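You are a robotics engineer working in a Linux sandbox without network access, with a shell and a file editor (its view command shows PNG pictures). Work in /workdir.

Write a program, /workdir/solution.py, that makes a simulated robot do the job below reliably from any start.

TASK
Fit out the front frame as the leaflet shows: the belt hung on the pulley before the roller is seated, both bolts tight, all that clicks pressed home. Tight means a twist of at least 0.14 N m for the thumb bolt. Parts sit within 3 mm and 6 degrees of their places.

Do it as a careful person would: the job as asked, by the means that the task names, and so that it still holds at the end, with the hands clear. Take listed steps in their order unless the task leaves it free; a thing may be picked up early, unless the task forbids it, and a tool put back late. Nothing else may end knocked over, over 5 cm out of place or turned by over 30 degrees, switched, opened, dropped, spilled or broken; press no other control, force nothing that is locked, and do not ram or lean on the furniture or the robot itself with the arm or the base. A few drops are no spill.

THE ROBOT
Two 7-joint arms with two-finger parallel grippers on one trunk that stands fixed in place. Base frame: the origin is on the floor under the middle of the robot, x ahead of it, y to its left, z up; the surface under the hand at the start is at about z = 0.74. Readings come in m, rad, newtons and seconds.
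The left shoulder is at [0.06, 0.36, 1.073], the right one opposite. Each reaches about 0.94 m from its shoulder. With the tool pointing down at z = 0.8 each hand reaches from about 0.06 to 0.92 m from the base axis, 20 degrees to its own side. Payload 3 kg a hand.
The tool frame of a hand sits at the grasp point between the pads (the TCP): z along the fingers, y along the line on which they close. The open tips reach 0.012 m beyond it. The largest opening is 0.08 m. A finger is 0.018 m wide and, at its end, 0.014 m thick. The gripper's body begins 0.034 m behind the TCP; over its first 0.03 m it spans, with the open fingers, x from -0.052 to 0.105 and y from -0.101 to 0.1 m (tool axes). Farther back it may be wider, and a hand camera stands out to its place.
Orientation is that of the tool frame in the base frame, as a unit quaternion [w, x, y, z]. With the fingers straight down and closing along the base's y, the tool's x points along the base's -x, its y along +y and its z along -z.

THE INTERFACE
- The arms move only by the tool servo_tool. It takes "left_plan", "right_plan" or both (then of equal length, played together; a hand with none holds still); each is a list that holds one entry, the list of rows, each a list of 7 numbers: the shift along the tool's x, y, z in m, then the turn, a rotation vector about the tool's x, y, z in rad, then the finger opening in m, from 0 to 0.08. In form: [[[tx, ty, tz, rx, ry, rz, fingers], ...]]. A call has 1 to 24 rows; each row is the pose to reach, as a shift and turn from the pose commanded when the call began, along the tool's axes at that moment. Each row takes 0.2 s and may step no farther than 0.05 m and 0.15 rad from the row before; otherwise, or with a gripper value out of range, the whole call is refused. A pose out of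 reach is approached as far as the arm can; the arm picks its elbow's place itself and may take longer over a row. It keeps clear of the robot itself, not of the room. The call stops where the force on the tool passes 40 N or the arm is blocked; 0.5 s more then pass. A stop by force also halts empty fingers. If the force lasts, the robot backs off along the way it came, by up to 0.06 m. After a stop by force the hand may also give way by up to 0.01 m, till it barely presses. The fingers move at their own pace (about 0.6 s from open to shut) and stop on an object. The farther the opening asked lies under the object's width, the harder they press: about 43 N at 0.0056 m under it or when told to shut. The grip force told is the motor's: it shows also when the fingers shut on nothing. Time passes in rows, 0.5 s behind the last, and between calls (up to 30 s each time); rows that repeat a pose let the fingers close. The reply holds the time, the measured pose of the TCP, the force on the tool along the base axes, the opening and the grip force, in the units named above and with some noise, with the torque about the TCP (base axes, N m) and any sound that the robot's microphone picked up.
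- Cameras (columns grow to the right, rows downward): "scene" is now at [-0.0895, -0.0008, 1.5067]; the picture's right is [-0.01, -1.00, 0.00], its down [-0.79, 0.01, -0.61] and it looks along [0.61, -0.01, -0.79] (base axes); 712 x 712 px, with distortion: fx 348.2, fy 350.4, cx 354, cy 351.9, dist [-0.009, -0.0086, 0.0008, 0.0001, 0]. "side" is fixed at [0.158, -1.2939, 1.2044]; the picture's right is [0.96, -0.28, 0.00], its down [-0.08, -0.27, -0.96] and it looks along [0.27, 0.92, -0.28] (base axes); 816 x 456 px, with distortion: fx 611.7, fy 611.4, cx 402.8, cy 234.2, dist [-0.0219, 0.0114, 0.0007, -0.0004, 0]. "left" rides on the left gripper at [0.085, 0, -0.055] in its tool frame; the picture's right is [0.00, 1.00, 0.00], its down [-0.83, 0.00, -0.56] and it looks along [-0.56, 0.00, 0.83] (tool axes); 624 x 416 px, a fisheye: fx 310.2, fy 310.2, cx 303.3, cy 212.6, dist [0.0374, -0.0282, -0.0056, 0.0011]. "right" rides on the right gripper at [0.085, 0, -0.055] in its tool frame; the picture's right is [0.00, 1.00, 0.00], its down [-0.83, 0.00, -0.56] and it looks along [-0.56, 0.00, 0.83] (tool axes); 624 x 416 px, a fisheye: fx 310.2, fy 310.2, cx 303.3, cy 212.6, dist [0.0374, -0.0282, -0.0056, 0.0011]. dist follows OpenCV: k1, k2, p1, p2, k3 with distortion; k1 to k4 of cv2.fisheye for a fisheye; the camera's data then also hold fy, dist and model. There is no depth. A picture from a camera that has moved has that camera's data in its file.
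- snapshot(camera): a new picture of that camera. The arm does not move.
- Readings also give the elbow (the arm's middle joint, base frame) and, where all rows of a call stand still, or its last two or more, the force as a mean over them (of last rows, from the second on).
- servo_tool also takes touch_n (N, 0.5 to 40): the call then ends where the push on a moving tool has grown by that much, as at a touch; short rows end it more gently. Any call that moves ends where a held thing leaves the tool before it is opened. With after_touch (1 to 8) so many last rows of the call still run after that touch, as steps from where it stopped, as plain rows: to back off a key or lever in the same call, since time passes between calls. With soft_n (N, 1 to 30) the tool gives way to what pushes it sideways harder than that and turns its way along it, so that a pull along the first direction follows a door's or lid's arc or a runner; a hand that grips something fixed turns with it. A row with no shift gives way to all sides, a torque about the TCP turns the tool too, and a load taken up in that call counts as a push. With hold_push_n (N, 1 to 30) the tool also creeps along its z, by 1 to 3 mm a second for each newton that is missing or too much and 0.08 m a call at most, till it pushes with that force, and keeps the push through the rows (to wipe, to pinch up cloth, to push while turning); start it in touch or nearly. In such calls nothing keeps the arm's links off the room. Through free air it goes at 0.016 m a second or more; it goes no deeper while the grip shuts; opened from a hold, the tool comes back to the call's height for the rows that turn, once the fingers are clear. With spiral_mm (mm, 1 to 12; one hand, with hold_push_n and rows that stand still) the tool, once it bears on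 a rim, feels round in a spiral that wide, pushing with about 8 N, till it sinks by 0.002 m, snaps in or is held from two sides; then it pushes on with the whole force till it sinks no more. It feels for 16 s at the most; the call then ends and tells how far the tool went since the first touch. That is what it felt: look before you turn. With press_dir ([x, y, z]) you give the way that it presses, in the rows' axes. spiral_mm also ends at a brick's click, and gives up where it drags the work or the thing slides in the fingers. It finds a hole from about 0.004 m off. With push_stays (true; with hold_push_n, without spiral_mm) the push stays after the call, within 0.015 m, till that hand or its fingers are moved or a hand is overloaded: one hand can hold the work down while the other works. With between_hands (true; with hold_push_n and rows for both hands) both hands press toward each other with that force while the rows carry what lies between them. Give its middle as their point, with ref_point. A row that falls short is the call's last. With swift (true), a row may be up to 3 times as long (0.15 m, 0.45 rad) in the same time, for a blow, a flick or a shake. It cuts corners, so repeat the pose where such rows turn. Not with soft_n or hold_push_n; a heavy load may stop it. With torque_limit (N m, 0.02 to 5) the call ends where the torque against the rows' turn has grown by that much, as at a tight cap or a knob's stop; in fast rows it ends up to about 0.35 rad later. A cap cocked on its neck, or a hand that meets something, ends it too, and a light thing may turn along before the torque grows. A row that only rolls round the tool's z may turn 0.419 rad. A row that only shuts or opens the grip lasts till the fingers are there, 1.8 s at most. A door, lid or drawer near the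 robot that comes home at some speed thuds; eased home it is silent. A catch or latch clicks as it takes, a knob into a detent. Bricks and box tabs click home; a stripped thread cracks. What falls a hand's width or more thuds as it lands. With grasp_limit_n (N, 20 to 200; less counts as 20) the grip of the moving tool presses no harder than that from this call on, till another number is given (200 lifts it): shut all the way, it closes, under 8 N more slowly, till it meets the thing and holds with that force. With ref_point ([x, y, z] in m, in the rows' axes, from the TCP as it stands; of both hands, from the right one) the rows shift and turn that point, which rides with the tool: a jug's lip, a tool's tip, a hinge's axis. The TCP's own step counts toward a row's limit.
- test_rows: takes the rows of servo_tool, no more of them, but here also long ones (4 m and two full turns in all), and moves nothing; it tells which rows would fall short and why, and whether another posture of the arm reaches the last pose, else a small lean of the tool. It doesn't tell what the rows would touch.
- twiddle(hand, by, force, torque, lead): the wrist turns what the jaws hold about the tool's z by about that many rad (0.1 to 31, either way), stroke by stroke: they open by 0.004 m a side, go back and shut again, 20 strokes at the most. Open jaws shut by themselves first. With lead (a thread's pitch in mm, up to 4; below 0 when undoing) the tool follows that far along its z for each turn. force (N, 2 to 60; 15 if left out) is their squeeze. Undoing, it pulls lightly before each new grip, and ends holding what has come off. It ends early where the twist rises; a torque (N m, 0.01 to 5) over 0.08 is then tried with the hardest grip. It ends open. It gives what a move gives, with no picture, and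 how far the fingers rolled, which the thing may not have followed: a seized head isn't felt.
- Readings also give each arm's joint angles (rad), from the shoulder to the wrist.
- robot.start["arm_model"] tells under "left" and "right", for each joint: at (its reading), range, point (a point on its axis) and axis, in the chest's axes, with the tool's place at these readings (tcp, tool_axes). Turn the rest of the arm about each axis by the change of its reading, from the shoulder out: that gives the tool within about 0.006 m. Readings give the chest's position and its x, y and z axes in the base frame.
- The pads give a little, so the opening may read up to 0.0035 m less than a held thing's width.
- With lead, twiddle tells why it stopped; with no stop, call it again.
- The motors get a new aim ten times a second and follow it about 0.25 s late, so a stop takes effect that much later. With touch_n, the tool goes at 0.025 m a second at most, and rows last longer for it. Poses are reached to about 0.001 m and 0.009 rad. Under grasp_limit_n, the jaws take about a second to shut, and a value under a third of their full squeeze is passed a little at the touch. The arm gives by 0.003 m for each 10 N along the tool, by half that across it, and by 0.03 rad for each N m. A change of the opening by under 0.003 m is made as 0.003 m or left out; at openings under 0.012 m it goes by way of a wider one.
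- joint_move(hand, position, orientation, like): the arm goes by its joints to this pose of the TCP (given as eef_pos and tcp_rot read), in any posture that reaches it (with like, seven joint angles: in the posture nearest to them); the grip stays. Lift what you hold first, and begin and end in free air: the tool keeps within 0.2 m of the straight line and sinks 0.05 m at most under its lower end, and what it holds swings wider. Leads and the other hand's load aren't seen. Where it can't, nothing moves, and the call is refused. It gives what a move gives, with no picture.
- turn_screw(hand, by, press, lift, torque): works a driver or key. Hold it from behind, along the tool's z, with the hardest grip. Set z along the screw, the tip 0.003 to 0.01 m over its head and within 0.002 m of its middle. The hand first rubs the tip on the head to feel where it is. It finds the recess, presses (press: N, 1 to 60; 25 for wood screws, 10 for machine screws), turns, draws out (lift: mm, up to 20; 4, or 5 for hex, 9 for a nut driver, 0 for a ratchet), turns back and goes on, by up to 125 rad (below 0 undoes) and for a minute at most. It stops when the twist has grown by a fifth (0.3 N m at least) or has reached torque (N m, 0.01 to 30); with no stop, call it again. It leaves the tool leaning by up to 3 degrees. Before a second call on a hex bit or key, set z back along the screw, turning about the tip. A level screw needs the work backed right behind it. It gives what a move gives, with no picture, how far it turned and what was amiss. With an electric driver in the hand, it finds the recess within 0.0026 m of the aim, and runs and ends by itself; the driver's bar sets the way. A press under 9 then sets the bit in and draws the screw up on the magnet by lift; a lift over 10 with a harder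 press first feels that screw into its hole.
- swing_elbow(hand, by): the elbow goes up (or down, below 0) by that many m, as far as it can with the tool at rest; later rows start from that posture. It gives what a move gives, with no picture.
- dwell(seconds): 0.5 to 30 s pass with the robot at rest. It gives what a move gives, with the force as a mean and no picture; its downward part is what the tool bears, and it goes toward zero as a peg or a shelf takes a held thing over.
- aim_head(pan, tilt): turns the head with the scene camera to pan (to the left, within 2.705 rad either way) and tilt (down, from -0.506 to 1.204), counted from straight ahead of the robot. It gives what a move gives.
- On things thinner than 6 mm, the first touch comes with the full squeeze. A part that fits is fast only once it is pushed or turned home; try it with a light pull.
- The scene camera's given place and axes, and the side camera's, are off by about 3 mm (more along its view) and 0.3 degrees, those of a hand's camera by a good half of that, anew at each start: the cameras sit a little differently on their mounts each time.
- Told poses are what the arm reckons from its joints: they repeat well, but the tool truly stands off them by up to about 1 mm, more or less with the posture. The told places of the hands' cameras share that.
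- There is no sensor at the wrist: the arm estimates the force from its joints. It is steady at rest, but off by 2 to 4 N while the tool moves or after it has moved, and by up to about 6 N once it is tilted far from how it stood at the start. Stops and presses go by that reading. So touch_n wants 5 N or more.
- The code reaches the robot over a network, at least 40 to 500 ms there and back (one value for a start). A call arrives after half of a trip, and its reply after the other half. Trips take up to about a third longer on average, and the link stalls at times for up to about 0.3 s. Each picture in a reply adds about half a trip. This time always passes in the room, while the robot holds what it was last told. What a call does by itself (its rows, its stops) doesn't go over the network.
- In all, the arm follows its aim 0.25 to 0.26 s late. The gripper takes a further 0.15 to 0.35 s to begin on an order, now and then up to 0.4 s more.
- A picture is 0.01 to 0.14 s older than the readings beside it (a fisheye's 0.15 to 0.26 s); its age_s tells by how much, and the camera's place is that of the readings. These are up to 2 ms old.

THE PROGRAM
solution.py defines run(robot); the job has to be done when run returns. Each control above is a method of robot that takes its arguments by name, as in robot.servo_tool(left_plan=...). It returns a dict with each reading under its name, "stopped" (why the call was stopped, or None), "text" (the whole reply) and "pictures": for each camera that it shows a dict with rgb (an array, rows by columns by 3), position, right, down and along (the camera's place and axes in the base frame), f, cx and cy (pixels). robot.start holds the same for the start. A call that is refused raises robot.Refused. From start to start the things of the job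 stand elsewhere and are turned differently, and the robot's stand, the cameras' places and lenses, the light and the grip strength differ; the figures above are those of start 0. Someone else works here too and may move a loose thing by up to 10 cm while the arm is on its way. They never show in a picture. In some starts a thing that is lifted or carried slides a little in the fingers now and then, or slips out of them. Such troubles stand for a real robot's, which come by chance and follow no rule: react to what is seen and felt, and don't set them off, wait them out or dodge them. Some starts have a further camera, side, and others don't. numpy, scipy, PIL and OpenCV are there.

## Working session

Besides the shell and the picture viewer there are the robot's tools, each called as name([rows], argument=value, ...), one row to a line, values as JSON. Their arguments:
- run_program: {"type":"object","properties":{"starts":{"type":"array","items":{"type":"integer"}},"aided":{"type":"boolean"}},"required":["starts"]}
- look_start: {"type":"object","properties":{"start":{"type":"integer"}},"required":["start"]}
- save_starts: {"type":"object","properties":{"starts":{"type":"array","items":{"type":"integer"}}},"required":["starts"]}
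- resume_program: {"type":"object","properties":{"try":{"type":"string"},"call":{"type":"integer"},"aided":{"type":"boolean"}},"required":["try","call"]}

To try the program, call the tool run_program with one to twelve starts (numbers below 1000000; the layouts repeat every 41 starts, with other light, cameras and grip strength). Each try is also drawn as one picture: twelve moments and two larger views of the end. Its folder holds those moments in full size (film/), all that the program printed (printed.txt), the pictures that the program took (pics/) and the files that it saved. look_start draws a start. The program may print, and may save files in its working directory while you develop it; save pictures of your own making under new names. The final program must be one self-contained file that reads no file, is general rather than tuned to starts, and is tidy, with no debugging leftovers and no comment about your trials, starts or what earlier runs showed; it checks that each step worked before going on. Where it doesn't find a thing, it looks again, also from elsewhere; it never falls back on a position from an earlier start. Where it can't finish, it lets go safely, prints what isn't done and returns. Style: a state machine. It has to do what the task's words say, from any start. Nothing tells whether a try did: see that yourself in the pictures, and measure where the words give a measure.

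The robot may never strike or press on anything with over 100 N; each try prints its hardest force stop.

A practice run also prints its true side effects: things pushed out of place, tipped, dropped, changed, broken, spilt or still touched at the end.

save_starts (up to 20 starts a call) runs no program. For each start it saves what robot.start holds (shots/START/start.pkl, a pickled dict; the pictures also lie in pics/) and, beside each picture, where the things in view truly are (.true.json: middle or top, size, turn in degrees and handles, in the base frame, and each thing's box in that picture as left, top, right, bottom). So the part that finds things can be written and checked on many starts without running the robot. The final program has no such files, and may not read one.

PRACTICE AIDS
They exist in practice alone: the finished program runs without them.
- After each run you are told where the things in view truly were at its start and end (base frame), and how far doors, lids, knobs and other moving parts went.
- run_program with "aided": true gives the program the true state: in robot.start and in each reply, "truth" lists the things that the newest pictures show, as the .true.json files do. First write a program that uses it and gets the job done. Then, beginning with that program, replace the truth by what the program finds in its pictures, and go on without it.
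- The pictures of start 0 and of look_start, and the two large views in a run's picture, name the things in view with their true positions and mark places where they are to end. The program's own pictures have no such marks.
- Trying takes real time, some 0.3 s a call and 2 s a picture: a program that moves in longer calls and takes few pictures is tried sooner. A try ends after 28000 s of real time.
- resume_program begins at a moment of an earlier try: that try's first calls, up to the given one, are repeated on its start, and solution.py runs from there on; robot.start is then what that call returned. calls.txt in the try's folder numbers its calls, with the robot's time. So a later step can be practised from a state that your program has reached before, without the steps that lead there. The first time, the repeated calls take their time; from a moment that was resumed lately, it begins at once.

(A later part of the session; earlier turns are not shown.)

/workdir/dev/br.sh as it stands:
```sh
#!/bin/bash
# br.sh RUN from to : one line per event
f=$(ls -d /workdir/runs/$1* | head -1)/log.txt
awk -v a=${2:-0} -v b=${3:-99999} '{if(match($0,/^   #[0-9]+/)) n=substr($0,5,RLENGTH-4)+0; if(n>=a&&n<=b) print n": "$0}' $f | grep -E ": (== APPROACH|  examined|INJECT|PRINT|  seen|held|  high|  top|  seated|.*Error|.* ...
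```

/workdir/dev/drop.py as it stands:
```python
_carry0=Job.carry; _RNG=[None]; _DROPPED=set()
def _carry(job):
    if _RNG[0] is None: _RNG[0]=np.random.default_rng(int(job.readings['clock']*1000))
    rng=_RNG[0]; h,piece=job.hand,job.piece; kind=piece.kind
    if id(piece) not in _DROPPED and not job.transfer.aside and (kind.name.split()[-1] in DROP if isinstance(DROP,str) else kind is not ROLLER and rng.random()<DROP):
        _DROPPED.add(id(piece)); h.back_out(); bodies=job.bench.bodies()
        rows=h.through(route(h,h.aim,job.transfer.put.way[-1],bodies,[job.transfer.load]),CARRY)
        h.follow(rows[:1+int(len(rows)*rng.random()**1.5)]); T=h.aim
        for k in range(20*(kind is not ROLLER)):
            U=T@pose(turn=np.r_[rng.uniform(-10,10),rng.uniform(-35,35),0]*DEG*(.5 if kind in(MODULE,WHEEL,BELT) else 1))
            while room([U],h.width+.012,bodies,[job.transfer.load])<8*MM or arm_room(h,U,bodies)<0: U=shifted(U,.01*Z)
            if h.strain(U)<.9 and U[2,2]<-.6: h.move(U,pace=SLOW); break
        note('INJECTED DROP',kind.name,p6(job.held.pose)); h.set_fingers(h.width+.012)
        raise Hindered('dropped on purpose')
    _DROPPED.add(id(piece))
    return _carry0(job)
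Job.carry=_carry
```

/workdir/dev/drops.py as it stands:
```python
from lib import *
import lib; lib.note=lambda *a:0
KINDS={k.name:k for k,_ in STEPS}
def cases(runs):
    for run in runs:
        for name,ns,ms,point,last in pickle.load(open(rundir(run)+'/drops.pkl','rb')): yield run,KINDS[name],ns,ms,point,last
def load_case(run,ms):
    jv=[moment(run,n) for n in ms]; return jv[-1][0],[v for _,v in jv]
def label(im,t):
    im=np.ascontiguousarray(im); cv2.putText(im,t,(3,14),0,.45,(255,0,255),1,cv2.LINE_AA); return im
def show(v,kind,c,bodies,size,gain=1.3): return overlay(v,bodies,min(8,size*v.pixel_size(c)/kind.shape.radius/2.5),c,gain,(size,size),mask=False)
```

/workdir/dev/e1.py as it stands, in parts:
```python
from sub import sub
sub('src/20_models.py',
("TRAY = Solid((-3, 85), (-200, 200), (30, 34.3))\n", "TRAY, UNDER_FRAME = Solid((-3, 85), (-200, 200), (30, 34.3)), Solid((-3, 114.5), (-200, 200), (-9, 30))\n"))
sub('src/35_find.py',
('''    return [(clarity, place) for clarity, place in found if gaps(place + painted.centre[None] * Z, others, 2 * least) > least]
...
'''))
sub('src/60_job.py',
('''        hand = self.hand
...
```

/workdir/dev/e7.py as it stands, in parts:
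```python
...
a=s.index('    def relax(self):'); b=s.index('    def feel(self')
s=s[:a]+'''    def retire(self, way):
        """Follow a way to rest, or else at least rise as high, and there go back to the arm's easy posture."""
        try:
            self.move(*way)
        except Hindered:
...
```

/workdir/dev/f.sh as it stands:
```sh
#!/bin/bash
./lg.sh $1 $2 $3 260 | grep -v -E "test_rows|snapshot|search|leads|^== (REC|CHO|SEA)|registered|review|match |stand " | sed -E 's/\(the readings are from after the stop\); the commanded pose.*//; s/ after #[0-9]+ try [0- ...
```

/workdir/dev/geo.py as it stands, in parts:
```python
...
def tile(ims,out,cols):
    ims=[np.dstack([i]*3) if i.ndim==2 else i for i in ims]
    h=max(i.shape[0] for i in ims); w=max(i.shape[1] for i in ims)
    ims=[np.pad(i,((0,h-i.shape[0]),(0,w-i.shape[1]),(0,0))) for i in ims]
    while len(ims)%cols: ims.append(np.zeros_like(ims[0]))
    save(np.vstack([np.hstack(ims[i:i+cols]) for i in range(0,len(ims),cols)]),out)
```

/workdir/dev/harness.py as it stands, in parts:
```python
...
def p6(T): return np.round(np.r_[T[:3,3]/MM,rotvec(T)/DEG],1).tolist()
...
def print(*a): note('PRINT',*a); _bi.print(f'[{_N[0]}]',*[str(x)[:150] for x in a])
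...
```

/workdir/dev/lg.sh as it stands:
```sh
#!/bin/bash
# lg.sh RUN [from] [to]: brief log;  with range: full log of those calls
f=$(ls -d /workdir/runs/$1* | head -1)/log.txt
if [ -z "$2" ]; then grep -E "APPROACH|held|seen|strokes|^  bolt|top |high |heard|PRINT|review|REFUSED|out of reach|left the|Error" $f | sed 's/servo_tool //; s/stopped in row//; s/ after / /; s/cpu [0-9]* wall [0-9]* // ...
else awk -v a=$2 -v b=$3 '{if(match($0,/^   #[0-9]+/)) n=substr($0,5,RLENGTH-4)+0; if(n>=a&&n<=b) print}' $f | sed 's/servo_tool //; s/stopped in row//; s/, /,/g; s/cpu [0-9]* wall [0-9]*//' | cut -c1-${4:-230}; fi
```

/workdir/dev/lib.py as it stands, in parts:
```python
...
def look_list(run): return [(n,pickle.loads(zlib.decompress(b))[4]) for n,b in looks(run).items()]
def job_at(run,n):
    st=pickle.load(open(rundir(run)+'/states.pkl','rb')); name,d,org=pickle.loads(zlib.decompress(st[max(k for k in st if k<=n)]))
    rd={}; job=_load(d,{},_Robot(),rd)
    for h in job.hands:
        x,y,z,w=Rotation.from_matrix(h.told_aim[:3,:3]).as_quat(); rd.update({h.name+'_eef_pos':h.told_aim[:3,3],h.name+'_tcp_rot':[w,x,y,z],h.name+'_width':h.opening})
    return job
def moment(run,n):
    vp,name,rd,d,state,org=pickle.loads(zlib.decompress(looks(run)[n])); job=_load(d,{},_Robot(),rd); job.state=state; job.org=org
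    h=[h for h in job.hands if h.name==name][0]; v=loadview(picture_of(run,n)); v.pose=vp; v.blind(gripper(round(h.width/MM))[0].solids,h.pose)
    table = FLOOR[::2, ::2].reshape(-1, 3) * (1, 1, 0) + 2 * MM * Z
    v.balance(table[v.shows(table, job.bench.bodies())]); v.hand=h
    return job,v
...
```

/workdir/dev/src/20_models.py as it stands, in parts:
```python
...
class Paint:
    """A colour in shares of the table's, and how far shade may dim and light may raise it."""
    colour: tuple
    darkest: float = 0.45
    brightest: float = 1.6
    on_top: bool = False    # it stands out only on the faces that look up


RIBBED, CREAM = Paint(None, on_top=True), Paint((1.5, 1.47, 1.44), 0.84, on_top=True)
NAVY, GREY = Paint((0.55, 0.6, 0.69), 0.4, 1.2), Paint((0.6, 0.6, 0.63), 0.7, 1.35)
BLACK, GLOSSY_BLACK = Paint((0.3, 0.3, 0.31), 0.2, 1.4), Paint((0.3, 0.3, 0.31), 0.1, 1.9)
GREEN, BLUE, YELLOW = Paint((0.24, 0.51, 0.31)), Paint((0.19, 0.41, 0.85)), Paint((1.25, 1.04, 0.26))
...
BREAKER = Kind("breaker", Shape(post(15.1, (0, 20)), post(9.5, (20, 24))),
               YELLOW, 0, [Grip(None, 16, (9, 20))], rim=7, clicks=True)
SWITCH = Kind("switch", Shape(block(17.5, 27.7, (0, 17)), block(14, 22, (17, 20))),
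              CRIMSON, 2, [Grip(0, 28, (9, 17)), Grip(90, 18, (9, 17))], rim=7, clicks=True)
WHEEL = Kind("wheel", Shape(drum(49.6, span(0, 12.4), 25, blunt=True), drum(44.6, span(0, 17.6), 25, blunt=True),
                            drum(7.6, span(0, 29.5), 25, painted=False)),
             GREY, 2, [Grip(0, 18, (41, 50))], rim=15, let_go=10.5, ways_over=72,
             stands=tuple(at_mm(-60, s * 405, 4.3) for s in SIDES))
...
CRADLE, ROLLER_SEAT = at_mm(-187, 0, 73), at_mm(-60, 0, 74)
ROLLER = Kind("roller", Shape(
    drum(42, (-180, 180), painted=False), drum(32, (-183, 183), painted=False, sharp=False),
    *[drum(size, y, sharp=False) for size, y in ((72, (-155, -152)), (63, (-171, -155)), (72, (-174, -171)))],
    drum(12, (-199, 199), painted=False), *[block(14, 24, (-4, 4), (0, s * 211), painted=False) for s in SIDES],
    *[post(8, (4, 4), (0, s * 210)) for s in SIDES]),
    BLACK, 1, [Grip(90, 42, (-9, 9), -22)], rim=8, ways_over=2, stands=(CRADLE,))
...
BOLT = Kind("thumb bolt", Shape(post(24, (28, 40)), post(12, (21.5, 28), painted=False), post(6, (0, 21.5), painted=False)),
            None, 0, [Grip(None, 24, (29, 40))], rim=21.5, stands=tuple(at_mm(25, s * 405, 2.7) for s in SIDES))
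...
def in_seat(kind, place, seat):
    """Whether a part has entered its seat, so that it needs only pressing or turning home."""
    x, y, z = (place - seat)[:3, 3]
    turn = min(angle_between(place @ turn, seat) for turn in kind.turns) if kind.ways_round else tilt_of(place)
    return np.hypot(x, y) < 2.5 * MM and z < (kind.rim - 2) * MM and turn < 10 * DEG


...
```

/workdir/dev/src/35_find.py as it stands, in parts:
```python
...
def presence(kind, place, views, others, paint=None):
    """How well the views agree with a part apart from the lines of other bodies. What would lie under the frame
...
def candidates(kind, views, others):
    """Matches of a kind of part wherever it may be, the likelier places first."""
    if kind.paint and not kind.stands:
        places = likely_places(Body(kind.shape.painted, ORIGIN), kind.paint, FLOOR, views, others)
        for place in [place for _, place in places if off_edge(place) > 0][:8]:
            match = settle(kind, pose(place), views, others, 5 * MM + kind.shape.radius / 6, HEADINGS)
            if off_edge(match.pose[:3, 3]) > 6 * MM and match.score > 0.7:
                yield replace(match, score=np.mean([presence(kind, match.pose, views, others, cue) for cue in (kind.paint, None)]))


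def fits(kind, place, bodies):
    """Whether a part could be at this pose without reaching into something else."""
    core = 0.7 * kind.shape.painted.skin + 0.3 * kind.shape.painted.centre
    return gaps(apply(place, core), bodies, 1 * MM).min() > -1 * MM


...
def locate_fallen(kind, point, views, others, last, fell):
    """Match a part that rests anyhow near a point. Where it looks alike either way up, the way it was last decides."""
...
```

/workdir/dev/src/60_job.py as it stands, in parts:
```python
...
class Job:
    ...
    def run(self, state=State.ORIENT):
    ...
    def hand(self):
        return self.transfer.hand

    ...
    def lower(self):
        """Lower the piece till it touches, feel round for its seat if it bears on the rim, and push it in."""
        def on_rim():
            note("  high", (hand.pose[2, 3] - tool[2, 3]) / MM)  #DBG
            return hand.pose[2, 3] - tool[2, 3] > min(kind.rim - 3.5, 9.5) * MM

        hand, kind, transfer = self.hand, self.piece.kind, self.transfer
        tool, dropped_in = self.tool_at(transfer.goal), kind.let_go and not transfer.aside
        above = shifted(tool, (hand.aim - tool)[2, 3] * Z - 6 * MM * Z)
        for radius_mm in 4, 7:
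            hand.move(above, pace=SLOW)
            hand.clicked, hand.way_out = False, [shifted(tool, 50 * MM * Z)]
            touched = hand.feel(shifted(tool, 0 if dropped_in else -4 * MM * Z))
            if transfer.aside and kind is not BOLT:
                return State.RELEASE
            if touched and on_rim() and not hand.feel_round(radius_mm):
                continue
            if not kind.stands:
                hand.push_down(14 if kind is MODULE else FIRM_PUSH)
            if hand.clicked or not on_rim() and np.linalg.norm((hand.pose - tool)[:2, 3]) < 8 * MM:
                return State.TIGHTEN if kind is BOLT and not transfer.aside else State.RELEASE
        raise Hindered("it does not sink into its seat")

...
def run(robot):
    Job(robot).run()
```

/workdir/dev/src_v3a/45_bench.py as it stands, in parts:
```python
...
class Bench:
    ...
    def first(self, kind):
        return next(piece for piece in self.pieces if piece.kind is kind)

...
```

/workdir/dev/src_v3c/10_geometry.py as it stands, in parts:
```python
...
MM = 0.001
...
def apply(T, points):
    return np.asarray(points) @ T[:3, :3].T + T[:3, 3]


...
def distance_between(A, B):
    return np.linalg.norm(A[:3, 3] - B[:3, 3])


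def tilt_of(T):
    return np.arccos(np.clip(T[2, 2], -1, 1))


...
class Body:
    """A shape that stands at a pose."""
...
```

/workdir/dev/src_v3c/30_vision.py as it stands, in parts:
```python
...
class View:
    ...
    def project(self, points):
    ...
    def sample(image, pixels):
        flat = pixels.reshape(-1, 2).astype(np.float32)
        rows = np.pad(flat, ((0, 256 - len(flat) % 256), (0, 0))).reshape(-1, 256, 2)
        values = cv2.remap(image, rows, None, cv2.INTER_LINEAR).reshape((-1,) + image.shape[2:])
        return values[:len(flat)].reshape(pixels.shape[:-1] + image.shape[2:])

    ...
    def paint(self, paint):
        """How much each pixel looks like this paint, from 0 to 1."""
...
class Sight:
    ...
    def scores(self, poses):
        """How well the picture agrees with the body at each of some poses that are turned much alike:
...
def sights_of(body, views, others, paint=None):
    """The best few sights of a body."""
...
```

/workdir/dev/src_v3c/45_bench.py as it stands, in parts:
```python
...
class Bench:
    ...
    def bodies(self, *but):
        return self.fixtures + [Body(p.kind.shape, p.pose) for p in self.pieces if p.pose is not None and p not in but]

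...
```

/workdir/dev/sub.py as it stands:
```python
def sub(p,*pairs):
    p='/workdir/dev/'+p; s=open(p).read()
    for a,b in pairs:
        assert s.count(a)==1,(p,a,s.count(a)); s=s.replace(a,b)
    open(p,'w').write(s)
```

```bash
cd /workdir/dev; cat > e2.py <<'E'
from sub import sub
sub('src/10_geometry.py',('''def tilt_of(T):''','''def level_distance(A, B):
    return np.linalg.norm(A[:2, 3] - B[:2, 3])


def tilt_of(T):'''))
sub('src/60_job.py',("np.linalg.norm((hand.pose - tool)[:2, 3]) < 8 * MM","level_distance(hand.pose, tool) < 8 * MM"))
sub('src/20_models.py',('''    x, y, z = (place - seat)[:3, 3]
    turn = min(''','''    turn = min('''),("np.hypot(x, y) < 2.5 * MM and z < (kind.rim - 2) * MM","level_distance(place, seat) < 2.5 * MM and (place - seat)[2, 3] < (kind.rim - 2) * MM"))
E
python e2.py; python build.py GO_ON=1; cat > t42.py <<'E'
from drops import *
from multiprocessing import Pool
def one(run):
    out=[]; s=int(run.split('start')[1]); ns=[]
    for n,st in look_list(run):
        if st!='SEARCH': break
        ns.append(n)
    jv=[moment(run,n) for n in ns]; job=jv[0][0]; views=[v for _,v in jv]; oth=job.bench.fixtures+[Body(ROLLER.shape,CRADLE)]+[Body(k.shape,T) for k in (WHEEL,BOLT) for T in k.stands]
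    done=job_at(run,ns[-1]+1)
    for kind in KINDS.values():
        for m in candidates(kind,views,oth):
            if m.score<.6 or not fits(kind,m.pose,oth): continue
            near=[p.kind for p in done.bench.pieces if p.pose is not None and distance_between(p.pose,m.pose)<(.005 if p.kind is kind else .03)]
            out.append((run,kind.name,kind in near,any(k is not kind for k in near),m.score,m.share,p6(m.pose)[:2]))
    return out
runs=sorted(os.path.basename(d) for p in ('029','031','032','035') for d in glob.glob(f'/workdir/runs/{p}*'))
with Pool(2) as p: D=sum(p.map(one,runs,1),[])
for k in sorted({d[1] for d in D}):
    f=lambda d:(d[0][9:],round(float(d[4]),2),round(float(d[5]),2),[round(x) for x in d[6]])
    T=sorted([d for d in D if d[1]==k and d[2]],key=lambda d:d[4]); F=sorted([d for d in D if d[1]==k and not d[2]],key=lambda d:-d[4])
    print(k,len(T),len(F),'true',*map(f,T[:3]),'\n     false',*map(f,F[:3]))
E
OMP_NUM_THREADS=1 timeout 570 python t42.py
```

```text
2535 lines
belt 21 0 true ('28', 2.03, 1.0, [-190, -390]) ('24', 2.04, 1.0, [-193, -358]) ('20', 2.04, 1.0, [-175, -403]) 
     false
breaker 21 4 true ('25', 1.06, 1.0, [-209, -260]) ('24', 1.21, 1.0, [-213, -250]) ('34', 1.29, 1.0, [-210, -270]) 
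     false ('24', 1.11, 1.0, [-134, -269]) ('21', 1.03, 1.0, [-145, -265]) ('26', 1.0, 1.0, [-221, -275])
bumper 42 31 true ('26', 1.4, 1.0, [112, 260]) ('35', 1.46, 1.0, [98, 277]) ('21', 1.46, 1.0, [97, 339]) 
     false ('21', 0.8, 1.0, [-34, 307]) ('29', 0.74, 1.0, [-27, 290]) ('21', 0.72, 1.0, [-5, 286])
capacitor 21 3 true ('23', 1.75, 1.0, [-127, 382]) ('31', 1.81, 1.0, [-129, 416]) ('17', 1.83, 1.0, [-125, 384]) 
     false ('34', 1.22, 1.0, [80, -345]) ('21', 1.2, 1.0, [95, 346]) ('17', 1.01, 1.0, [111, -326])
cord grommet 17 0 true ('24', 1.32, 1.0, [-141, 278]) ('35', 1.32, 1.0, [-152, 242]) ('31', 1.33, 1.0, [-152, 251]) 
     false
cushion 42 25 true ('28', 1.86, 1.0, [-67, 271]) ('36', 1.89, 1.0, [35, 265]) ('21', 1.91, 1.0, [42, 337]) 
     false ('36', 1.42, 0.56, [-178, 181]) ('22', 1.33, 1.0, [-190, 195]) ('24', 1.3, 1.0, [-209, 207])
hood 41 9 true ('32', 1.38, 1.0, [-36, 282]) ('29', 1.54, 1.0, [-53, 282]) ('21', 1.65, 1.0, [-29, 281]) 
     false ('37', 1.46, 1.0, [-27, 295]) ('27', 0.95, 0.6, [112, -163]) ('23', 0.92, 0.64, [140, -145])
motor pad 42 0 true ('30', 1.62, 1.0, [212, -367]) ('31', 1.66, 1.0, [229, 395]) ('23', 1.67, 1.0, [168, 345]) 
     false
power module 20 3 true ('24', 1.22, 1.0, [-188, 379]) ('28', 1.33, 0.98, [-210, 369]) ('22', 1.33, 1.0, [-201, 389]) 
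     false ('35', 1.23, 1.0, [-216, 366]) ('20', 0.7, 0.4, [-217, -37]) ('20', 0.69, 0.4, [-217, -37])
sensor 21 9 true ('28', 1.65, 1.0, [-139, -281]) ('32', 1.69, 1.0, [-143, -248]) ('35', 1.7, 1.0, [-99, -159]) 
     false ('36', 1.24, 0.61, [-173, 177]) ('31', 1.11, 1.0, [-124, 155]) ('36', 0.83, 1.0, [31, 271])
switch 21 45 true ('24', 1.26, 1.0, [-207, 206]) ('35', 1.32, 1.0, [-224, 214]) ('22', 1.35, 1.0, [-197, 192]) 
     false ('22', 1.13, 1.0, [-56, -161]) ('31', 1.01, 1.0, [83, -337]) ('36', 0.99, 1.0, [92, -336])
```

```bash
cd /workdir/dev; cat > e3.py <<'E'
from sub import sub
sub('src/20_models.py',('''    on_top: bool = False    # it stands out only on the faces that look up
''','''    on_top: bool = False    # it stands out only on the faces that look up

    @property
    def drab(self):
        return self.colour is None or np.ptp(self.colour) < 0.2
'''))
sub('src/35_find.py',('''                yield replace(match, score=np.mean([presence(kind, match.pose, views, others, cue) for cue in (kind.paint, None)]))
''','''                yield replace(match, score=np.mean([presence(kind, match.pose, views, others, cue) for cue in cues]))
'''),('''    """Matches of a kind of part wherever it may be, the likelier places first."""
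    if kind.paint and not kind.stands:
''','''    """Matches of a kind of part wherever it may be, the likelier places first. A drab one is told more by its lines."""
    if kind.paint and not kind.stands:
        cues = [kind.paint, None][:1 + kind.paint.drab]
'''))
E
python e3.py; python build.py GO_ON=1; OMP_NUM_THREADS=1 timeout 570 python t42.py | grep -A1 -E "^(breaker|capac|cushion|sensor|switch|motor)"
```

```text
2540 lines
breaker 21 4 true ('25', 1.02, 1.0, [-209, -260]) ('24', 1.16, 1.0, [-213, -250]) ('34', 1.25, 1.0, [-210, -270]) 
     false ('24', 0.83, 1.0, [-134, -269]) ('21', 0.77, 1.0, [-145, -265]) ('26', 0.76, 1.0, [-221, -275])
--
capacitor 21 3 true ('31', 1.4, 1.0, [-129, 416]) ('23', 1.5, 1.0, [-127, 382]) ('17', 1.5, 1.0, [-125, 384]) 
     false ('21', 0.85, 1.0, [95, 346]) ('34', 0.83, 1.0, [80, -345]) ('17', 0.71, 1.0, [111, -326])
--
cushion 42 25 true ('28', 1.58, 1.0, [-67, 271]) ('37', 1.68, 1.0, [46, -340]) ('21', 1.68, 1.0, [42, 337]) 
     false ('15', 1.2, 1.0, [-86, 162]) ('36', 1.18, 0.56, [-178, 181]) ('17', 1.18, 0.76, [-188, 231])
--
motor pad 42 0 true ('31', 1.49, 1.0, [229, 395]) ('30', 1.52, 1.0, [212, -367]) ('24', 1.54, 1.0, [94, -430]) 
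     false
--
sensor 21 9 true ('28', 1.48, 1.0, [-139, -281]) ('37', 1.49, 1.0, [-114, -250]) ('20', 1.5, 0.95, [-115, -253]) 
     false ('36', 0.92, 0.61, [-173, 177]) ('36', 0.9, 1.0, [31, 271]) ('31', 0.81, 1.0, [-124, 155])
switch 21 45 true ('24', 1.17, 1.0, [-207, 206]) ('35', 1.23, 1.0, [-224, 214]) ('22', 1.27, 1.0, [-197, 192]) 
     false ('31', 1.08, 1.0, [83, -337]) ('36', 1.04, 1.0, [92, -336]) ('27', 1.04, 1.0, [-43, -281])
```

```bash
cd /workdir/dev; grep -h "match breaker" ../runs/032_start25/log.txt ../runs/032_start24/log.txt ../runs/035_start34/log.txt | head; grep -h "match switch" ../runs/032_start24/log.txt | head -3; cat > t43.py <<'E'
from drops import *
ims=[]
for run,kind in ('032_start25',BREAKER),('032_start24',BREAKER),('032_start24',SWITCH):
    ns=[]
    for n,st in look_list(run):
        if st!='SEARCH': break
        ns.append(n)
    job,vs=load_case(run,ns); done=job_at(run,ns[-1]+1); p=[p for p in done.bench.pieces if p.kind is kind][0]; b=Body(kind.shape,p.pose)
    for s in (sights_of(b,vs,job.bench.fixtures,kind.paint)*2)[:3]:
        v=s.view; print(run,kind.name,s.scores(np.array([p.pose])).round(2),round(s.weight,2),np.median(v.sample(v.shades,v.project(apply(p.pose,s.inside))),0).round(2), np.median(v.sample(v.rgb,v.project(apply(p.pose,s.inside))),0).round())
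        ims.append(show(v,kind,b.centre,[],200,1.0))
tile(ims,'/tmp/a.png',6)
E
OMP_NUM_THREADS=1 python t43.py
```

```text
  match breaker [-209.1, -260.0, -0.1, 0.0, 0.0, -0.0] 1.01 1.00 True
  match breaker [-176.8, -260.0, 0.0, -0.0, 0.0, 0.0] 0.68 1.00 True
  match breaker [-209.1, -260.0, -0.1, 0.0, 0.0, -0.0] 1.33 1.00 True
  match breaker [-213.1, -249.7, -0.0, -0.0, 0.0, -0.0] 1.14 1.00 True
  match breaker [-134.1, -269.3, 0.1, -0.0, 0.0, 0.0] 0.82 1.00 False
  match breaker [-209.7, -269.9, -0.1, -0.0, -0.0, -0.0] 1.26 1.00 True
  match switch [-207.3, 206.0, -0.0, -0.0, 0.0, 91.7] 1.19 1.00 True
  match switch [98.2, 273.5, -0.0, -0.0, -0.0, 141.9] 0.96 1.00 False
  match switch [152.1, -206.5, -0.1, 0.0, -0.0, 20.2] 0.94 1.00 False
032_start25 breaker [0.22] 1.06 [1.49 1.43 1.4 ] [227. 223. 203.]
032_start25 breaker [1.38] 0.88 [0.79 0.64 0.19] [104.  84.  20.]
032_start25 breaker [0.65] 0.83 [1.   0.63 0.28] [155.  96.  36.]
032_start24 breaker [0.27] 1.08 [1.47 1.34 1.29] [173. 157. 142.]
032_start24 breaker [1.38] 0.99 [0.82 0.66 0.2 ] [112.  92.  27.]
032_start24 breaker [0.44] 0.34 [1.06 0.9  0.54] [120. 103.  54.]
032_start24 switch [-0.07] 1.13 [1.   1.01 1.02] [100. 102.  96.]
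032_start24 switch [-0.07] 0.39 [1.01 1.02 1.02] [107. 109. 101.]
032_start24 switch [1.3] 0.53 [0.71 0.32 0.32] [78. 33. 31.]
```

View /tmp/a.png

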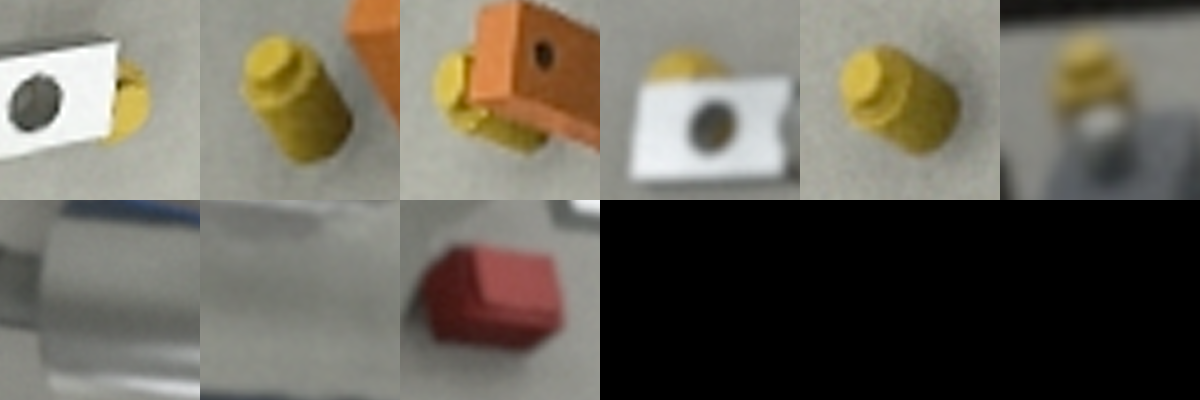

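```bash
cd /workdir/dev; python build.py GO_ON=1 CAP=1200 ATTEMPTS=12 MOST_LOOKS=9 skip=module,capacitor,grommet,switch,bumper,cushion "DROP='pad,sensor,wheel,bolt'" drop.py
```

```text
2564 lines
```

run_program(starts=[29,36,37,30], aided=true)

```text
start 29: the program ran to its end; ended at 3095 s after 1083 calls; force stops 7, the hardest at 40 N; side effects: none; picture: runs/036_start29/film.png
truly, at the start (base frame, m): drive roller middle [0.313, -0.015, 0.813], turned -90.0 degrees; ribbed belt middle [0.309, -0.385, 0.744], turned -82.0 degrees; frame wheel middle [0.44, 0.39, 0.769], turned -90.0 degrees; motor pad middle [0.609, 0.357, 0.749], turned -79.0 degrees; frame wheel middle [0.44, -0.42, 0.769], turned -90.0 degrees; motor pad middle [0.596, -0.321, 0.749], turned -67.0 degrees; finned power module middle [0.297, 0.357, 0.755], turned -95.0 degrees; capacitor middle [0.384, 0.339, 0.758], turned -100.0 degrees; cord grommet middle [0.315, 0.18, 0.751], turned 21.0 degrees; wheel hood middle [0.447, 0.268, 0.754], turned -119.0 degrees; deck cushion middle [0.66, 0.266, 0.747], turned -85.0 degrees; corner bumper middle [0.603, 0.266, 0.75], turned -108.0 degrees; thumb bolt middle [0.525, 0.39, 0.763], turned -90.0 degrees; wheel hood middle [0.434, -0.314, 0.754], turned -97.0 degrees; deck cushion middle [0.514, -0.347, 0.747], turned -117.0 degrees; corner bumper middle [0.698, -0.28, 0.75], turned -128.0 degrees
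truly, at the end (base frame, m): drive roller middle [0.441, -0.015, 0.814], turned -90.0 degrees; ribbed belt middle [0.441, -0.178, 0.8], turned 0.0 degrees; frame wheel middle [0.54, 0.226, 0.785], turned -90.0 degrees; motor pad middle [0.548, -0.055, 0.783], turned -173.0 degrees; frame wheel middle [0.54, -0.256, 0.785], turned 90.0 degrees; motor pad middle [0.548, -0.125, 0.783], turned -154.0 degrees; finned power module middle [0.297, 0.357, 0.755], turned -95.0 degrees; capacitor middle [0.384, 0.339, 0.758], turned -100.0 degrees; cord grommet middle [0.315, 0.18, 0.751], turned 21.0 degrees; wheel hood middle [0.54, 0.226, 0.804], turned -90.0 degrees; deck cushion middle [0.66, 0.266, 0.747], turned -85.0 degrees; corner bumper middle [0.603, 0.266, 0.75], turned -108.0 degrees; thumb bolt middle [0.44, 0.195, 0.816], turned 118.0 degrees; wheel hood middle [0.54, -0.256, 0.804], turned -90.0 degrees; deck cushion middle [0.514, -0.347, 0.747], turned -117.0 degrees; corner bumper middle [0.698, -0.28, 0.75], turned -128.0 degrees
[107] motor pad, carry: dropped on purpose
[163] motor pad, carry: dropped on purpose
[317] sensor, carry: dropped on purpose
[345] sensor, grasp: the fingers closed to 15 mm
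[443] wheel, carry: dropped on purpose
[575] wheel, carry: dropped on purpose
[807] thumb bolt, carry: dropped on purpose
[925] thumb bolt, carry: dropped on purpose
[1083] stopped as set
calls 1083 clock 3095.2 wall 3287 cpu 504

start 36: the program ran to its end; ended at 2929 s after 1206 calls; force stops 2, the hardest at 40 N; side effects: none; picture: runs/036_start36/film.png
truly, at the start (base frame, m): drive roller middle [0.313, -0.015, 0.813], turned -90.0 degrees; ribbed belt middle [0.333, -0.4, 0.744], turned -90.0 degrees; frame wheel middle [0.44, 0.39, 0.769], turned -90.0 degrees; motor pad middle [0.642, 0.348, 0.749], turned -59.0 degrees; frame wheel middle [0.44, -0.42, 0.769], turned -90.0 degrees; motor pad middle [0.659, -0.318, 0.749], turned -65.0 degrees; finned power module middle [0.305, 0.349, 0.755], turned -109.0 degrees; capacitor middle [0.38, 0.403, 0.758], turned -87.0 degrees; cord grommet middle [0.464, 0.26, 0.751], turned -8.0 degrees; wheel hood middle [0.467, 0.327, 0.754], turned -69.0 degrees; deck cushion middle [0.535, 0.25, 0.747], turned -92.0 degrees; corner bumper middle [0.675, 0.276, 0.75], turned -113.0 degrees; thumb bolt middle [0.525, 0.39, 0.763], turned -90.0 degrees; wheel hood middle [0.47, -0.327, 0.754], turned -79.0 degrees; deck cushion middle [0.595, -0.349, 0.747], turned -66.0 degrees; corner bumper middle [0.603, -0.278, 0.75], turned -62.0 degrees
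truly, at the end (base frame, m): drive roller middle [0.441, -0.015, 0.814], turned -90.0 degrees; ribbed belt middle [0.441, -0.178, 0.8], turned 1.0 degrees; frame wheel middle [0.539, 0.227, 0.785], turned 90.0 degrees; motor pad middle [0.67, 0.037, 0.754], turned -3.0 degrees; frame wheel middle [0.54, -0.255, 0.785], turned -90.0 degrees; motor pad middle [0.548, -0.055, 0.783], turned 17.0 degrees; finned power module middle [0.305, 0.349, 0.755], turned -109.0 degrees; capacitor middle [0.38, 0.403, 0.758], turned -87.0 degrees; cord grommet middle [0.464, 0.259, 0.751], turned -8.0 degrees; wheel hood middle [0.54, 0.226, 0.804], turned -90.0 degrees; deck cushion middle [0.535, 0.25, 0.747], turned -92.0 degrees; corner bumper middle [0.675, 0.276, 0.75], turned -113.0 degrees; thumb bolt middle [0.826, 0.327, 0.749], turned -99.0 degrees; wheel hood middle [0.54, -0.256, 0.804], turned -90.0 degrees; deck cushion middle [0.596, -0.349, 0.747], turned -66.0 degrees; corner bumper middle [0.597, -0.285, 0.75], turned -65.0 degrees
[49] motor pad, carry: dropped on purpose
[139] motor pad, carry: dropped on purpose
[183] motor pad, grasp: the fingers closed to 21 mm
[195] motor pad: no way to take it
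[205] motor pad: no way to take it
[215] SKIPPED motor pad
[224] sensor, carry: dropped on purpose
[357] wheel, carry: dropped on purpose
[574] wheel, carry: dropped on purpose
[654] hood: not home
[781] thumb bolt, carry: dropped on purpose
[902] thumb bolt, carry: dropped on purpose
[1069] thumb bolt, grasp: the fingers closed to 0 mm
[1110] thumb bolt, grasp: the fingers closed to 0 mm
[1194] thumb bolt, grasp: the fingers closed to 0 mm
[1206] stopped as set
calls 1206 clock 2929.2 wall 3160 cpu 567

start 37: the program ran to its end; ended at 3530 s after 1202 calls; force stops 0; side effects: ff wheel0 on the floor; picture: runs/036_start37/film.png
truly, at the start (base frame, m): drive roller middle [0.313, -0.015, 0.813], turned -90.0 degrees; ribbed belt middle [0.348, -0.427, 0.744], turned -88.0 degrees; frame wheel middle [0.44, 0.39, 0.769], turned -90.0 degrees; motor pad middle [0.703, 0.313, 0.749], turned -85.0 degrees; frame wheel middle [0.44, -0.42, 0.769], turned -90.0 degrees; motor pad middle [0.676, -0.353, 0.749], turned -90.0 degrees; finned power module middle [0.3, 0.37, 0.755], turned -86.0 degrees; capacitor middle [0.37, 0.385, 0.758], turned -100.0 degrees; cord grommet middle [0.329, 0.178, 0.751], turned 0.0 degrees; wheel hood middle [0.473, 0.28, 0.754], turned -100.0 degrees; deck cushion middle [0.608, 0.276, 0.747], turned -59.0 degrees; corner bumper middle [0.632, 0.334, 0.75], turned -72.0 degrees; thumb bolt middle [0.525, 0.39, 0.763], turned -90.0 degrees; wheel hood middle [0.43, -0.337, 0.754], turned -100.0 degrees; deck cushion middle [0.545, -0.354, 0.747], turned -108.0 degrees; corner bumper middle [0.612, -0.317, 0.75], turned -110.0 degrees
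truly, at the end (base frame, m): drive roller middle [0.313, -0.015, 0.813], turned -90.0 degrees; ribbed belt middle [0.348, -0.427, 0.744], turned -88.0 degrees; frame wheel middle [0.381, 1.068, 0.014], turned 107.0 degrees; motor pad middle [0.548, -0.125, 0.783], turned -132.0 degrees; frame wheel middle [0.44, -0.42, 0.769], turned 89.0 degrees; motor pad middle [0.548, -0.055, 0.783], turned -76.0 degrees; finned power module middle [0.3, 0.37, 0.755], turned -86.0 degrees; capacitor middle [0.37, 0.385, 0.758], turned -100.0 degrees; cord grommet middle [0.329, 0.178, 0.751], turned 0.0 degrees; wheel hood middle [0.473, 0.28, 0.754], turned -100.0 degrees; deck cushion middle [0.608, 0.276, 0.747], turned -59.0 degrees; corner bumper middle [0.632, 0.334, 0.75], turned -72.0 degrees; thumb bolt middle [0.525, 0.39, 0.763], turned -90.0 degrees; wheel hood middle [0.43, -0.337, 0.754], turned -100.0 degrees; deck cushion middle [0.545, -0.354, 0.747], turned -108.0 degrees; corner bumper middle [0.639, -0.319, 0.75], turned -123.0 degrees
[94] motor pad, carry: dropped on purpose
[207] motor pad, carry: dropped on purpose
[223] motor pad, grasp: the hand met something on its way down
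[335] sensor, carry: dropped on purpose
[582] wheel, carry: dropped on purpose
[721] wheel, carry: dropped on purpose
[1202] stopped as set
calls 1202 clock 3529.4 wall 3859 cpu 980

start 30: the program ran to its end; ended at 2173 s after 857 calls; force stops 1, the hardest at 40 N; side effects: none; picture: runs/036_start30/film.png
truly, at the start (base frame, m): drive roller middle [0.313, -0.015, 0.813], turned -90.0 degrees; ribbed belt middle [0.328, -0.424, 0.744], turned -93.0 degrees; frame wheel middle [0.44, 0.39, 0.769], turned -90.0 degrees; motor pad middle [0.623, 0.392, 0.749], turned -56.0 degrees; frame wheel middle [0.44, -0.42, 0.769], turned -90.0 degrees; motor pad middle [0.712, -0.382, 0.749], turned -118.0 degrees; finned power module middle [0.281, 0.353, 0.755], turned -87.0 degrees; capacitor middle [0.349, 0.336, 0.758], turned -92.0 degrees; cord grommet middle [0.378, 0.282, 0.751], turned 13.0 degrees; wheel hood middle [0.465, 0.275, 0.754], turned -116.0 degrees; deck cushion middle [0.571, 0.334, 0.747], turned -73.0 degrees; corner bumper middle [0.607, 0.287, 0.75], turned -91.0 degrees; thumb bolt middle [0.525, 0.39, 0.763], turned -90.0 degrees; wheel hood middle [0.437, -0.311, 0.754], turned -66.0 degrees; deck cushion middle [0.534, -0.342, 0.747], turned -119.0 degrees; corner bumper middle [0.587, -0.365, 0.75], turned -92.0 degrees
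truly, at the end (base frame, m): drive roller middle [0.44, -0.015, 0.814], turned -90.0 degrees; ribbed belt middle [0.44, -0.179, 0.8], turned 0.0 degrees; frame wheel middle [0.541, 0.225, 0.785], turned -90.0 degrees; motor pad middle [0.548, -0.125, 0.783], turned 26.0 degrees; frame wheel middle [0.54, -0.256, 0.785], turned 90.0 degrees; motor pad middle [0.548, -0.055, 0.783], turned -101.0 degrees; finned power module middle [0.281, 0.353, 0.755], turned -87.0 degrees; capacitor middle [0.349, 0.336, 0.758], turned -92.0 degrees; cord grommet middle [0.378, 0.282, 0.751], turned 13.0 degrees; wheel hood middle [0.54, 0.226, 0.804], turned -90.0 degrees; thumb bolt middle [0.44, 0.195, 0.816], turned 60.0 degrees; wheel hood middle [0.54, -0.256, 0.804], turned -91.0 degrees; deck cushion middle [0.534, -0.342, 0.747], turned -119.0 degrees; corner bumper middle [0.589, -0.364, 0.75], turned -94.0 degrees; thumb bolt middle [0.44, -0.225, 0.816], turned -147.0 degrees; rocker switch middle [0.342, 0.191, 0.75], turned -18.0 degrees
[47] motor pad, carry: dropped on purpose
[151] motor pad, carry: dropped on purpose
[211] sensor, carry: dropped on purpose
[308] wheel, carry: dropped on purpose
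[333] wheel, carry: dropped on purpose
[576] thumb bolt, carry: dropped on purpose
[729] thumb bolt, carry: dropped on purpose
[857] stopped as set
calls 857 clock 2173.2 wall 2451 cpu 419
```

```bash
cd /workdir/dev; ./br.sh 036_start36 135 216 200; ./br.sh 036_start36 640 670 200;  ./br.sh 036_start36 900 1206 170
```

```text
138: INJECTED DROP motor pad [149.4,141.5,81.3,-5.8,-5,-29.8]
139: PRINT motor pad,carry: dropped on purpose
178: examined motor pad [160. 60. 14.] tilt 108.20 1.53 1.00
179: > motor pad try 4 | left cost 43.70 [166.9,65.4,16.8] hold [11,0,15.3,0,105,0] open 47.05 way 2 aside seen [0.2,1.1,-0.5,2.1,-0.2,0.7] 1.53 0.71;
183: PRINT motor pad,grasp: the fingers closed to 21 mm
195: examined motor pad [170. 52. 14.] tilt 107.80 1.45 1.00
195: PRINT motor pad: no way to take it
205: examined motor pad [170. 52. 14.] tilt 106.78 1.45 1.00
205: PRINT motor pad: no way to take it
215: examined motor pad [170. 52. 14.] tilt 106.66 1.42 1.00
215: PRINT SKIPPED motor pad
216: > sensor try 1 | left cost 8.07 [-193.9,-259.1,-0.1] hold [0,1,35.4,-15.7,15.7,89] open 24.00 way 2 

 held 0.61 [0.2,0,0] 0.83 [4,-1.1,0] 0.83 [4,-1.1,0]; high 5.81; high 1.71; top 6.74; top 7.05;
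654: PRINT hood: not home seated [1.8,-1.6,2.1,0,0,0] 0.93 1.00 or 1.36;
664: examined hood [ 41. 248. 66.] tilt 11.13 1.36 1.00
665: > hood try 2 | left cost 0.04 [40.9,245.5,52.7] hold [0,0,21,0,0,90] open 75.00 way 2  seen [0.3,-0.1,0,0,0,-0.2] 1.45 1.00;


901: INJECTED DROP thumb bolt [6.9,347.8,63.8,-5.8,4.8,-37.5]
902: PRINT thumb bolt,carry: dropped on purpose
919: examined thumb bolt [ 92. 396. 12.] tilt 90.54 1.08 1.00
920: > thumb bolt try 4 | left cost 21.60 [109,406.3,12.3] hold [3,0,34,0,90,0] open 36.00 way 2 aside seen [0,0.4,-0.4,0.3,0,0] 1.08 1.00; held 1.11 [-0.4,-0.1,-0.3] 1.0
941: examined thumb bolt [314. 345. 22.] tilt 148.49 0.39 1.00
963: examined thumb bolt [136. 140. 22.] tilt 148.21 0.40 1.00
978: examined thumb bolt [-194. -461. 17.] tilt 104.78 0.47 1.00
993: examined thumb bolt [ 145. -103. 26.] tilt 101.09 0.55 1.00
1008: examined thumb bolt [-271. 54. 13.] tilt 109.26 0.11 1.00
1026: examined thumb bolt [ 346. -467. 17.] tilt 112.46 0.41 1.00
1039: examined thumb bolt [ 95. -261. 20.] tilt 0.00 1.09 1.00
1040: > thumb bolt try 5 | right cost 6.84 [95,-261.2,0] hold [0.2,0,40.7,0,-25,0] open 36.00 way 2 aside seen [0.1,7.7,0,0,0,0] 0.32 0.77;
1063: examined thumb bolt [ 93. -264. 29.] tilt 25.47 1.29 1.00
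1064: > thumb bolt try 6 | right cost 11.06 [92.2,-272.9,11] hold [4.2,0,33.6,0,50,0] open 56.00 way 4 aside seen [-5.6,-3.1,-2.4,-1.6,0.3,3.4] 2.27 1.00;
1069: PRINT thumb bolt,grasp: the fingers closed to 0 mm
1081: examined thumb bolt [ 84. -279. 23.] tilt 27.85 0.79 1.00
1105: examined thumb bolt [ 93. -264. 29.] tilt 24.59 1.23 1.00
1106: > thumb bolt try 8 | right cost 12.49 [91.7,-272.6,10.6] hold [6.5,0,35.6,0,50,0] open 56.00 way 2 aside seen [-2.9,-2.8,-1,-2.2,0.5,4.9] 2.14 1.00;
1110: PRINT thumb bolt,grasp: the fingers closed to 0 mm
1122: examined thumb bolt [ 84. -279. 24.] tilt 28.08 0.86 1.00
1141: examined thumb bolt [ 95. -262. 20.] tilt 0.01 1.09 1.00
1142: > thumb bolt try 10 | right cost 6.35 [94.8,-261.6,0.1] hold [-3.7,0,36.1,0,-15,0] open 36.00 way 2 aside seen [-0.1,-5.4,0,0,0,0] 0.28 0.78;
1165: examined thumb bolt [ 95. -262. 20.] tilt 0.01 1.04 1.00
1166: > thumb bolt try 11 | right cost 6.36 [94.6,-261.9,0] hold [-3.7,0,36.1,0,-15,0] open 36.00 way 2 aside seen [-0.1,-4.5,0,0,0,0] 0.29 0.78;
1189: examined thumb bolt [ 95. -266. 28.] tilt 29.04 1.29 1.00
1190: > thumb bolt try 12 | right cost 11.74 [96.2,-275.5,10.1] hold [6.4,0,31.9,0,45,0] open 43.54 way 2 aside seen [0,-0.1,0,-6,0.2,10.8] 2.24 1.00;
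1194: PRINT thumb bolt,grasp: the fingers closed to 0 mm
1206: examined thumb bolt [ 94. -260. 20.] tilt 0.00 0.85 0.98
1206: PRINT stopped as set
```

```bash
cd /workdir/dev; ./f.sh 036_start36 920 941 200 | grep -v "^#.* w=79\.\| w=80" ; ./br.sh 036_start37 715 1202 150 | head -30; python - <<'E'
from drops import *
print([x for x in look_list('036_start36') if 925<x[0]<1064])
E
```

```text
== APPROACH thumb bolt  | left cost 21.60 piece [109,406.3,12.3,111.2,28.5,-109.7] hold [3,0,34,0,90,0] open 36 way 2 aside
TRUE thumb bolt [92,397,13] yaw -60 tilt 90
seen [-0,0.4,-0.4,0.3,-0,0] 1.08 1
== GRASP thumb bolt 
#923 left r20 tn8 p=[79.6,389.3,15.4] F=[0,-1,-1] w=35.9 g=0 
#924 left r6 p=[79.6,389.4,15.5] F=[0,-1,-1] w=23.7 g=31 
== CARRY thumb bolt 
#925 left r6 p=[80.3,389.3,39.9] F=[-1,-1,-2] w=23.7 g=31 
#926 left r12 p=[294.9,338.5,48.2] F=[2,-1,-2] w=23.7 g=31 
TRUE thumb bolt [309,338,45] yaw -90 tilt 89
held 1.11 [-0.4,-0.1,-0.3] 1.07 [-1.7,1,0.5] 1.72 [3.8,-3.9,25.2]
== LOWER thumb bolt 
#928 left r7 p=[298.8,338.8,42] F=[0,-1,-2] w=23.7 g=31 
#929 left r20 tn8 p=[299.7,339.2,16.9] F=[0,-1,-1] w=23.7 g=31  18: TOUCH
high 4.11
high 4.11
== RELEASE thumb bolt 
#930 left r6 p=[298.2,339,16.9] F=[0,-1,-2] w=35.6 g=0 
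#931 left r8 p=[298.1,339.7,62.2] F=[0,-2,-1] w=35.6 g=0 
== EXAMINE thumb bolt 
TRUE thumb bolt [326,342,9] yaw -99 tilt 70
TRUE thumb bolt [326,342,9] yaw -99 tilt 70
TRUE thumb bolt [326,342,9] yaw -99 tilt 70
examined thumb bolt [309.1,335.5,39.3,-74,132.9,24] centre [314. 345.  22.] tilt 148.49 0.39 1

 seen [0,-1.1,0,0,0,-1.8] 0.94 1.00;
720: INJECTED DROP wheel [68.8,-233.6,97,4.2,-10.1,62]
721: PRINT wheel,carry: dropped on purpose
744: examined bumper [ 139. -304. 11.] tilt 10.71 1.42 1.00
759: examined wheel [ 99. -289. 14.] tilt 88.82 1.57 1.00
772: examined cord grommet [-171. 193. 11.] tilt 0.02 1.34 1.00
785: examined wheel [-244. 356. 23.] tilt 51.70 0.22 1.00
801: examined wheel [ 123. -169. 25.] tilt 7.47 0.01 1.00
821: examined wheel [-177. -457. 35.] tilt 3.27 0.11 1.00
836: examined wheel [ 96. 256. 23.] tilt 32.87 0.21 1.00
838: > wheel try 6 | right cost 11.26 [86.6,-310.5,13.9] hold [0,-9.3,33.1,27.4,-27.4,86.9] open 61.58 way 2 aside seen [-2,0,0.1,0,5.2,0.1] 1.55 1.00
860: examined wheel [ -60. -405. 30.] tilt 0.99 1.77 1.00
876: examined cord grommet [-171. 193. 11.] tilt 0.00 1.50 1.00
892: examined wheel [-240. 359. 29.] tilt 47.55 0.34 1.00
906: examined cord grommet [168. 148. 19.] tilt 44.63 0.20 1.00
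920: examined wheel [ -79. -316. 52.] tilt 35.09 0.15 1.00
932: examined wheel [ 134. -189. 26.] tilt 29.55 0.37 1.00
947: examined cord grommet [-210. -448. 17.] tilt 64.30 0.28 1.00
960: examined wheel [ 302. -472. 25.] tilt 0.01 0.24 1.00
973: examined wheel [ 91. -245. 30.] tilt 33.93 0.37 0.91
992: examined wheel [-96. 487. 9.] tilt 42.68 0.18 0.99
1004: examined cord grommet [194. 252. 31.] tilt 45.30 0.32 1.00
1020: examined cord grommet [-171. 193. 11.] tilt 0.01 1.42 1.00
1034: examined wheel [ 89. 248. 26.] tilt 61.66 0.17 0.86
1048: examined wheel [ -39. -331. 51.] tilt 30.78 0.17 1.00
1062: examined wheel [ 343. -471. 25.] tilt 0.00 0.24 1.00
1076: examined wheel [ 126. -157. 23.] tilt 8.02 0.28 1.00
1093: examined cord grommet [-184. -131. 11.] tilt 0.00 0.30 1.00
1109: examined wheel [-103. 485. 13.] tilt 34.32 0.23 1.00
1122: examined cord grommet [185. 252. 32.] tilt 46.06 -0.43 1.00
[(927, 'CARRY'), (934, 'EXAMINE'), (938, 'EXAMINE'), (941, 'EXAMINE'), (944, 'SEARCH'), (947, 'SEARCH'), (952, 'SEARCH'), (955, 'EXAMINE'), (960, 'EXAMINE'), (963, 'EXAMINE'), (966, 'SEARCH'), (971, 'EXAMINE'), (975, 'EXAMINE'), (978, 'EXAMINE'), (982, 'SEARCH'), (986, 'EXAMINE'), (990, 'EXAMINE'), (993, 'EXAMINE'), (998, 'SEARCH'), (1001, 'EXAMINE'), (1005, 'EXAMINE'), (1008, 'EXAMINE'), (1014, 'SEARCH'), (1019, 'EXAMINE'), (1023, 'EXAMINE'), (1026, 'EXAMINE'), (1029, 'SEARCH'), (1032, 'EXAMINE'), (1036, 'EXAMINE'), (1039, 'EXAMINE'), (1043, 'APPROACH'), (1046, 'SEARCH'), (1049, 'SEARCH'), (1052, 'SEARCH'), (1056, 'EXAMINE'), (1060, 'EXAMINE'), (1063, 'EXAMINE')]
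```

```bash
cd /workdir/dev; grep -n "review cord" ../runs/036_start37/log.txt | head -5; grep -B1 "review cord" ../runs/036_start37/log.txt | grep -o "#[0-9]*" | head; cat > t44.py <<'E'
from drops import *
ims=[]
run='036_start36'
for ns,pt in ((934,938,941),(.31,.338,.012)),((1056,1060,1063),(.093,-.264,.029)):
    job,vs=load_case(run,ns); B=job.bench.bodies(); print(job.lead[1])
    f=locate_fallen(BOLT,job.lead[1],vs,B,job.lead[0].last,job.lead[0].fell); print('fallen',p6(f.pose),f.score,f.share)
    for v in vs: ims+= [show(v,BOLT,np.array(pt),[],200), show(v,BOLT,np.array(pt),[Body(BOLT.shape,f.pose)],200)]
tile(ims,'/tmp/a.png',6)
E
OMP_NUM_THREADS=1 python t44.py
```

```text
707:  review cord grommet [-170.6, 193.4, 0.1, 0.0, -0.0, 90.4] 0.48 0.91
767:  review cord grommet [-170.6, 193.4, 0.0, 0.0, 0.0, 90.6] 0.48 0.91
811:  review cord grommet [-171.0, 193.5, -0.1, -0.0, -0.0, 90.4] 0.49 0.90
856:  review cord grommet [-170.8, 193.4, 0.0, 0.0, 0.0, 90.3] 0.47 0.90
912:  review cord grommet [-170.8, 193.4, -0.1, -0.0, -0.0, 90.8] 0.51 0.91
#596
#599
#611
#730
#748
#864
#867
#879
#1037
#1079
[0.3  0.34 0.01]
fallen [309.1  335.48  39.34 -74.02 132.87  23.98] 0.3907662715687331 1.0
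[ 0.09 -0.28  0.01]
fallen [  92.18 -272.86   11.01  -16.55   23.17   91.61] 1.293655652244191 1.0
```

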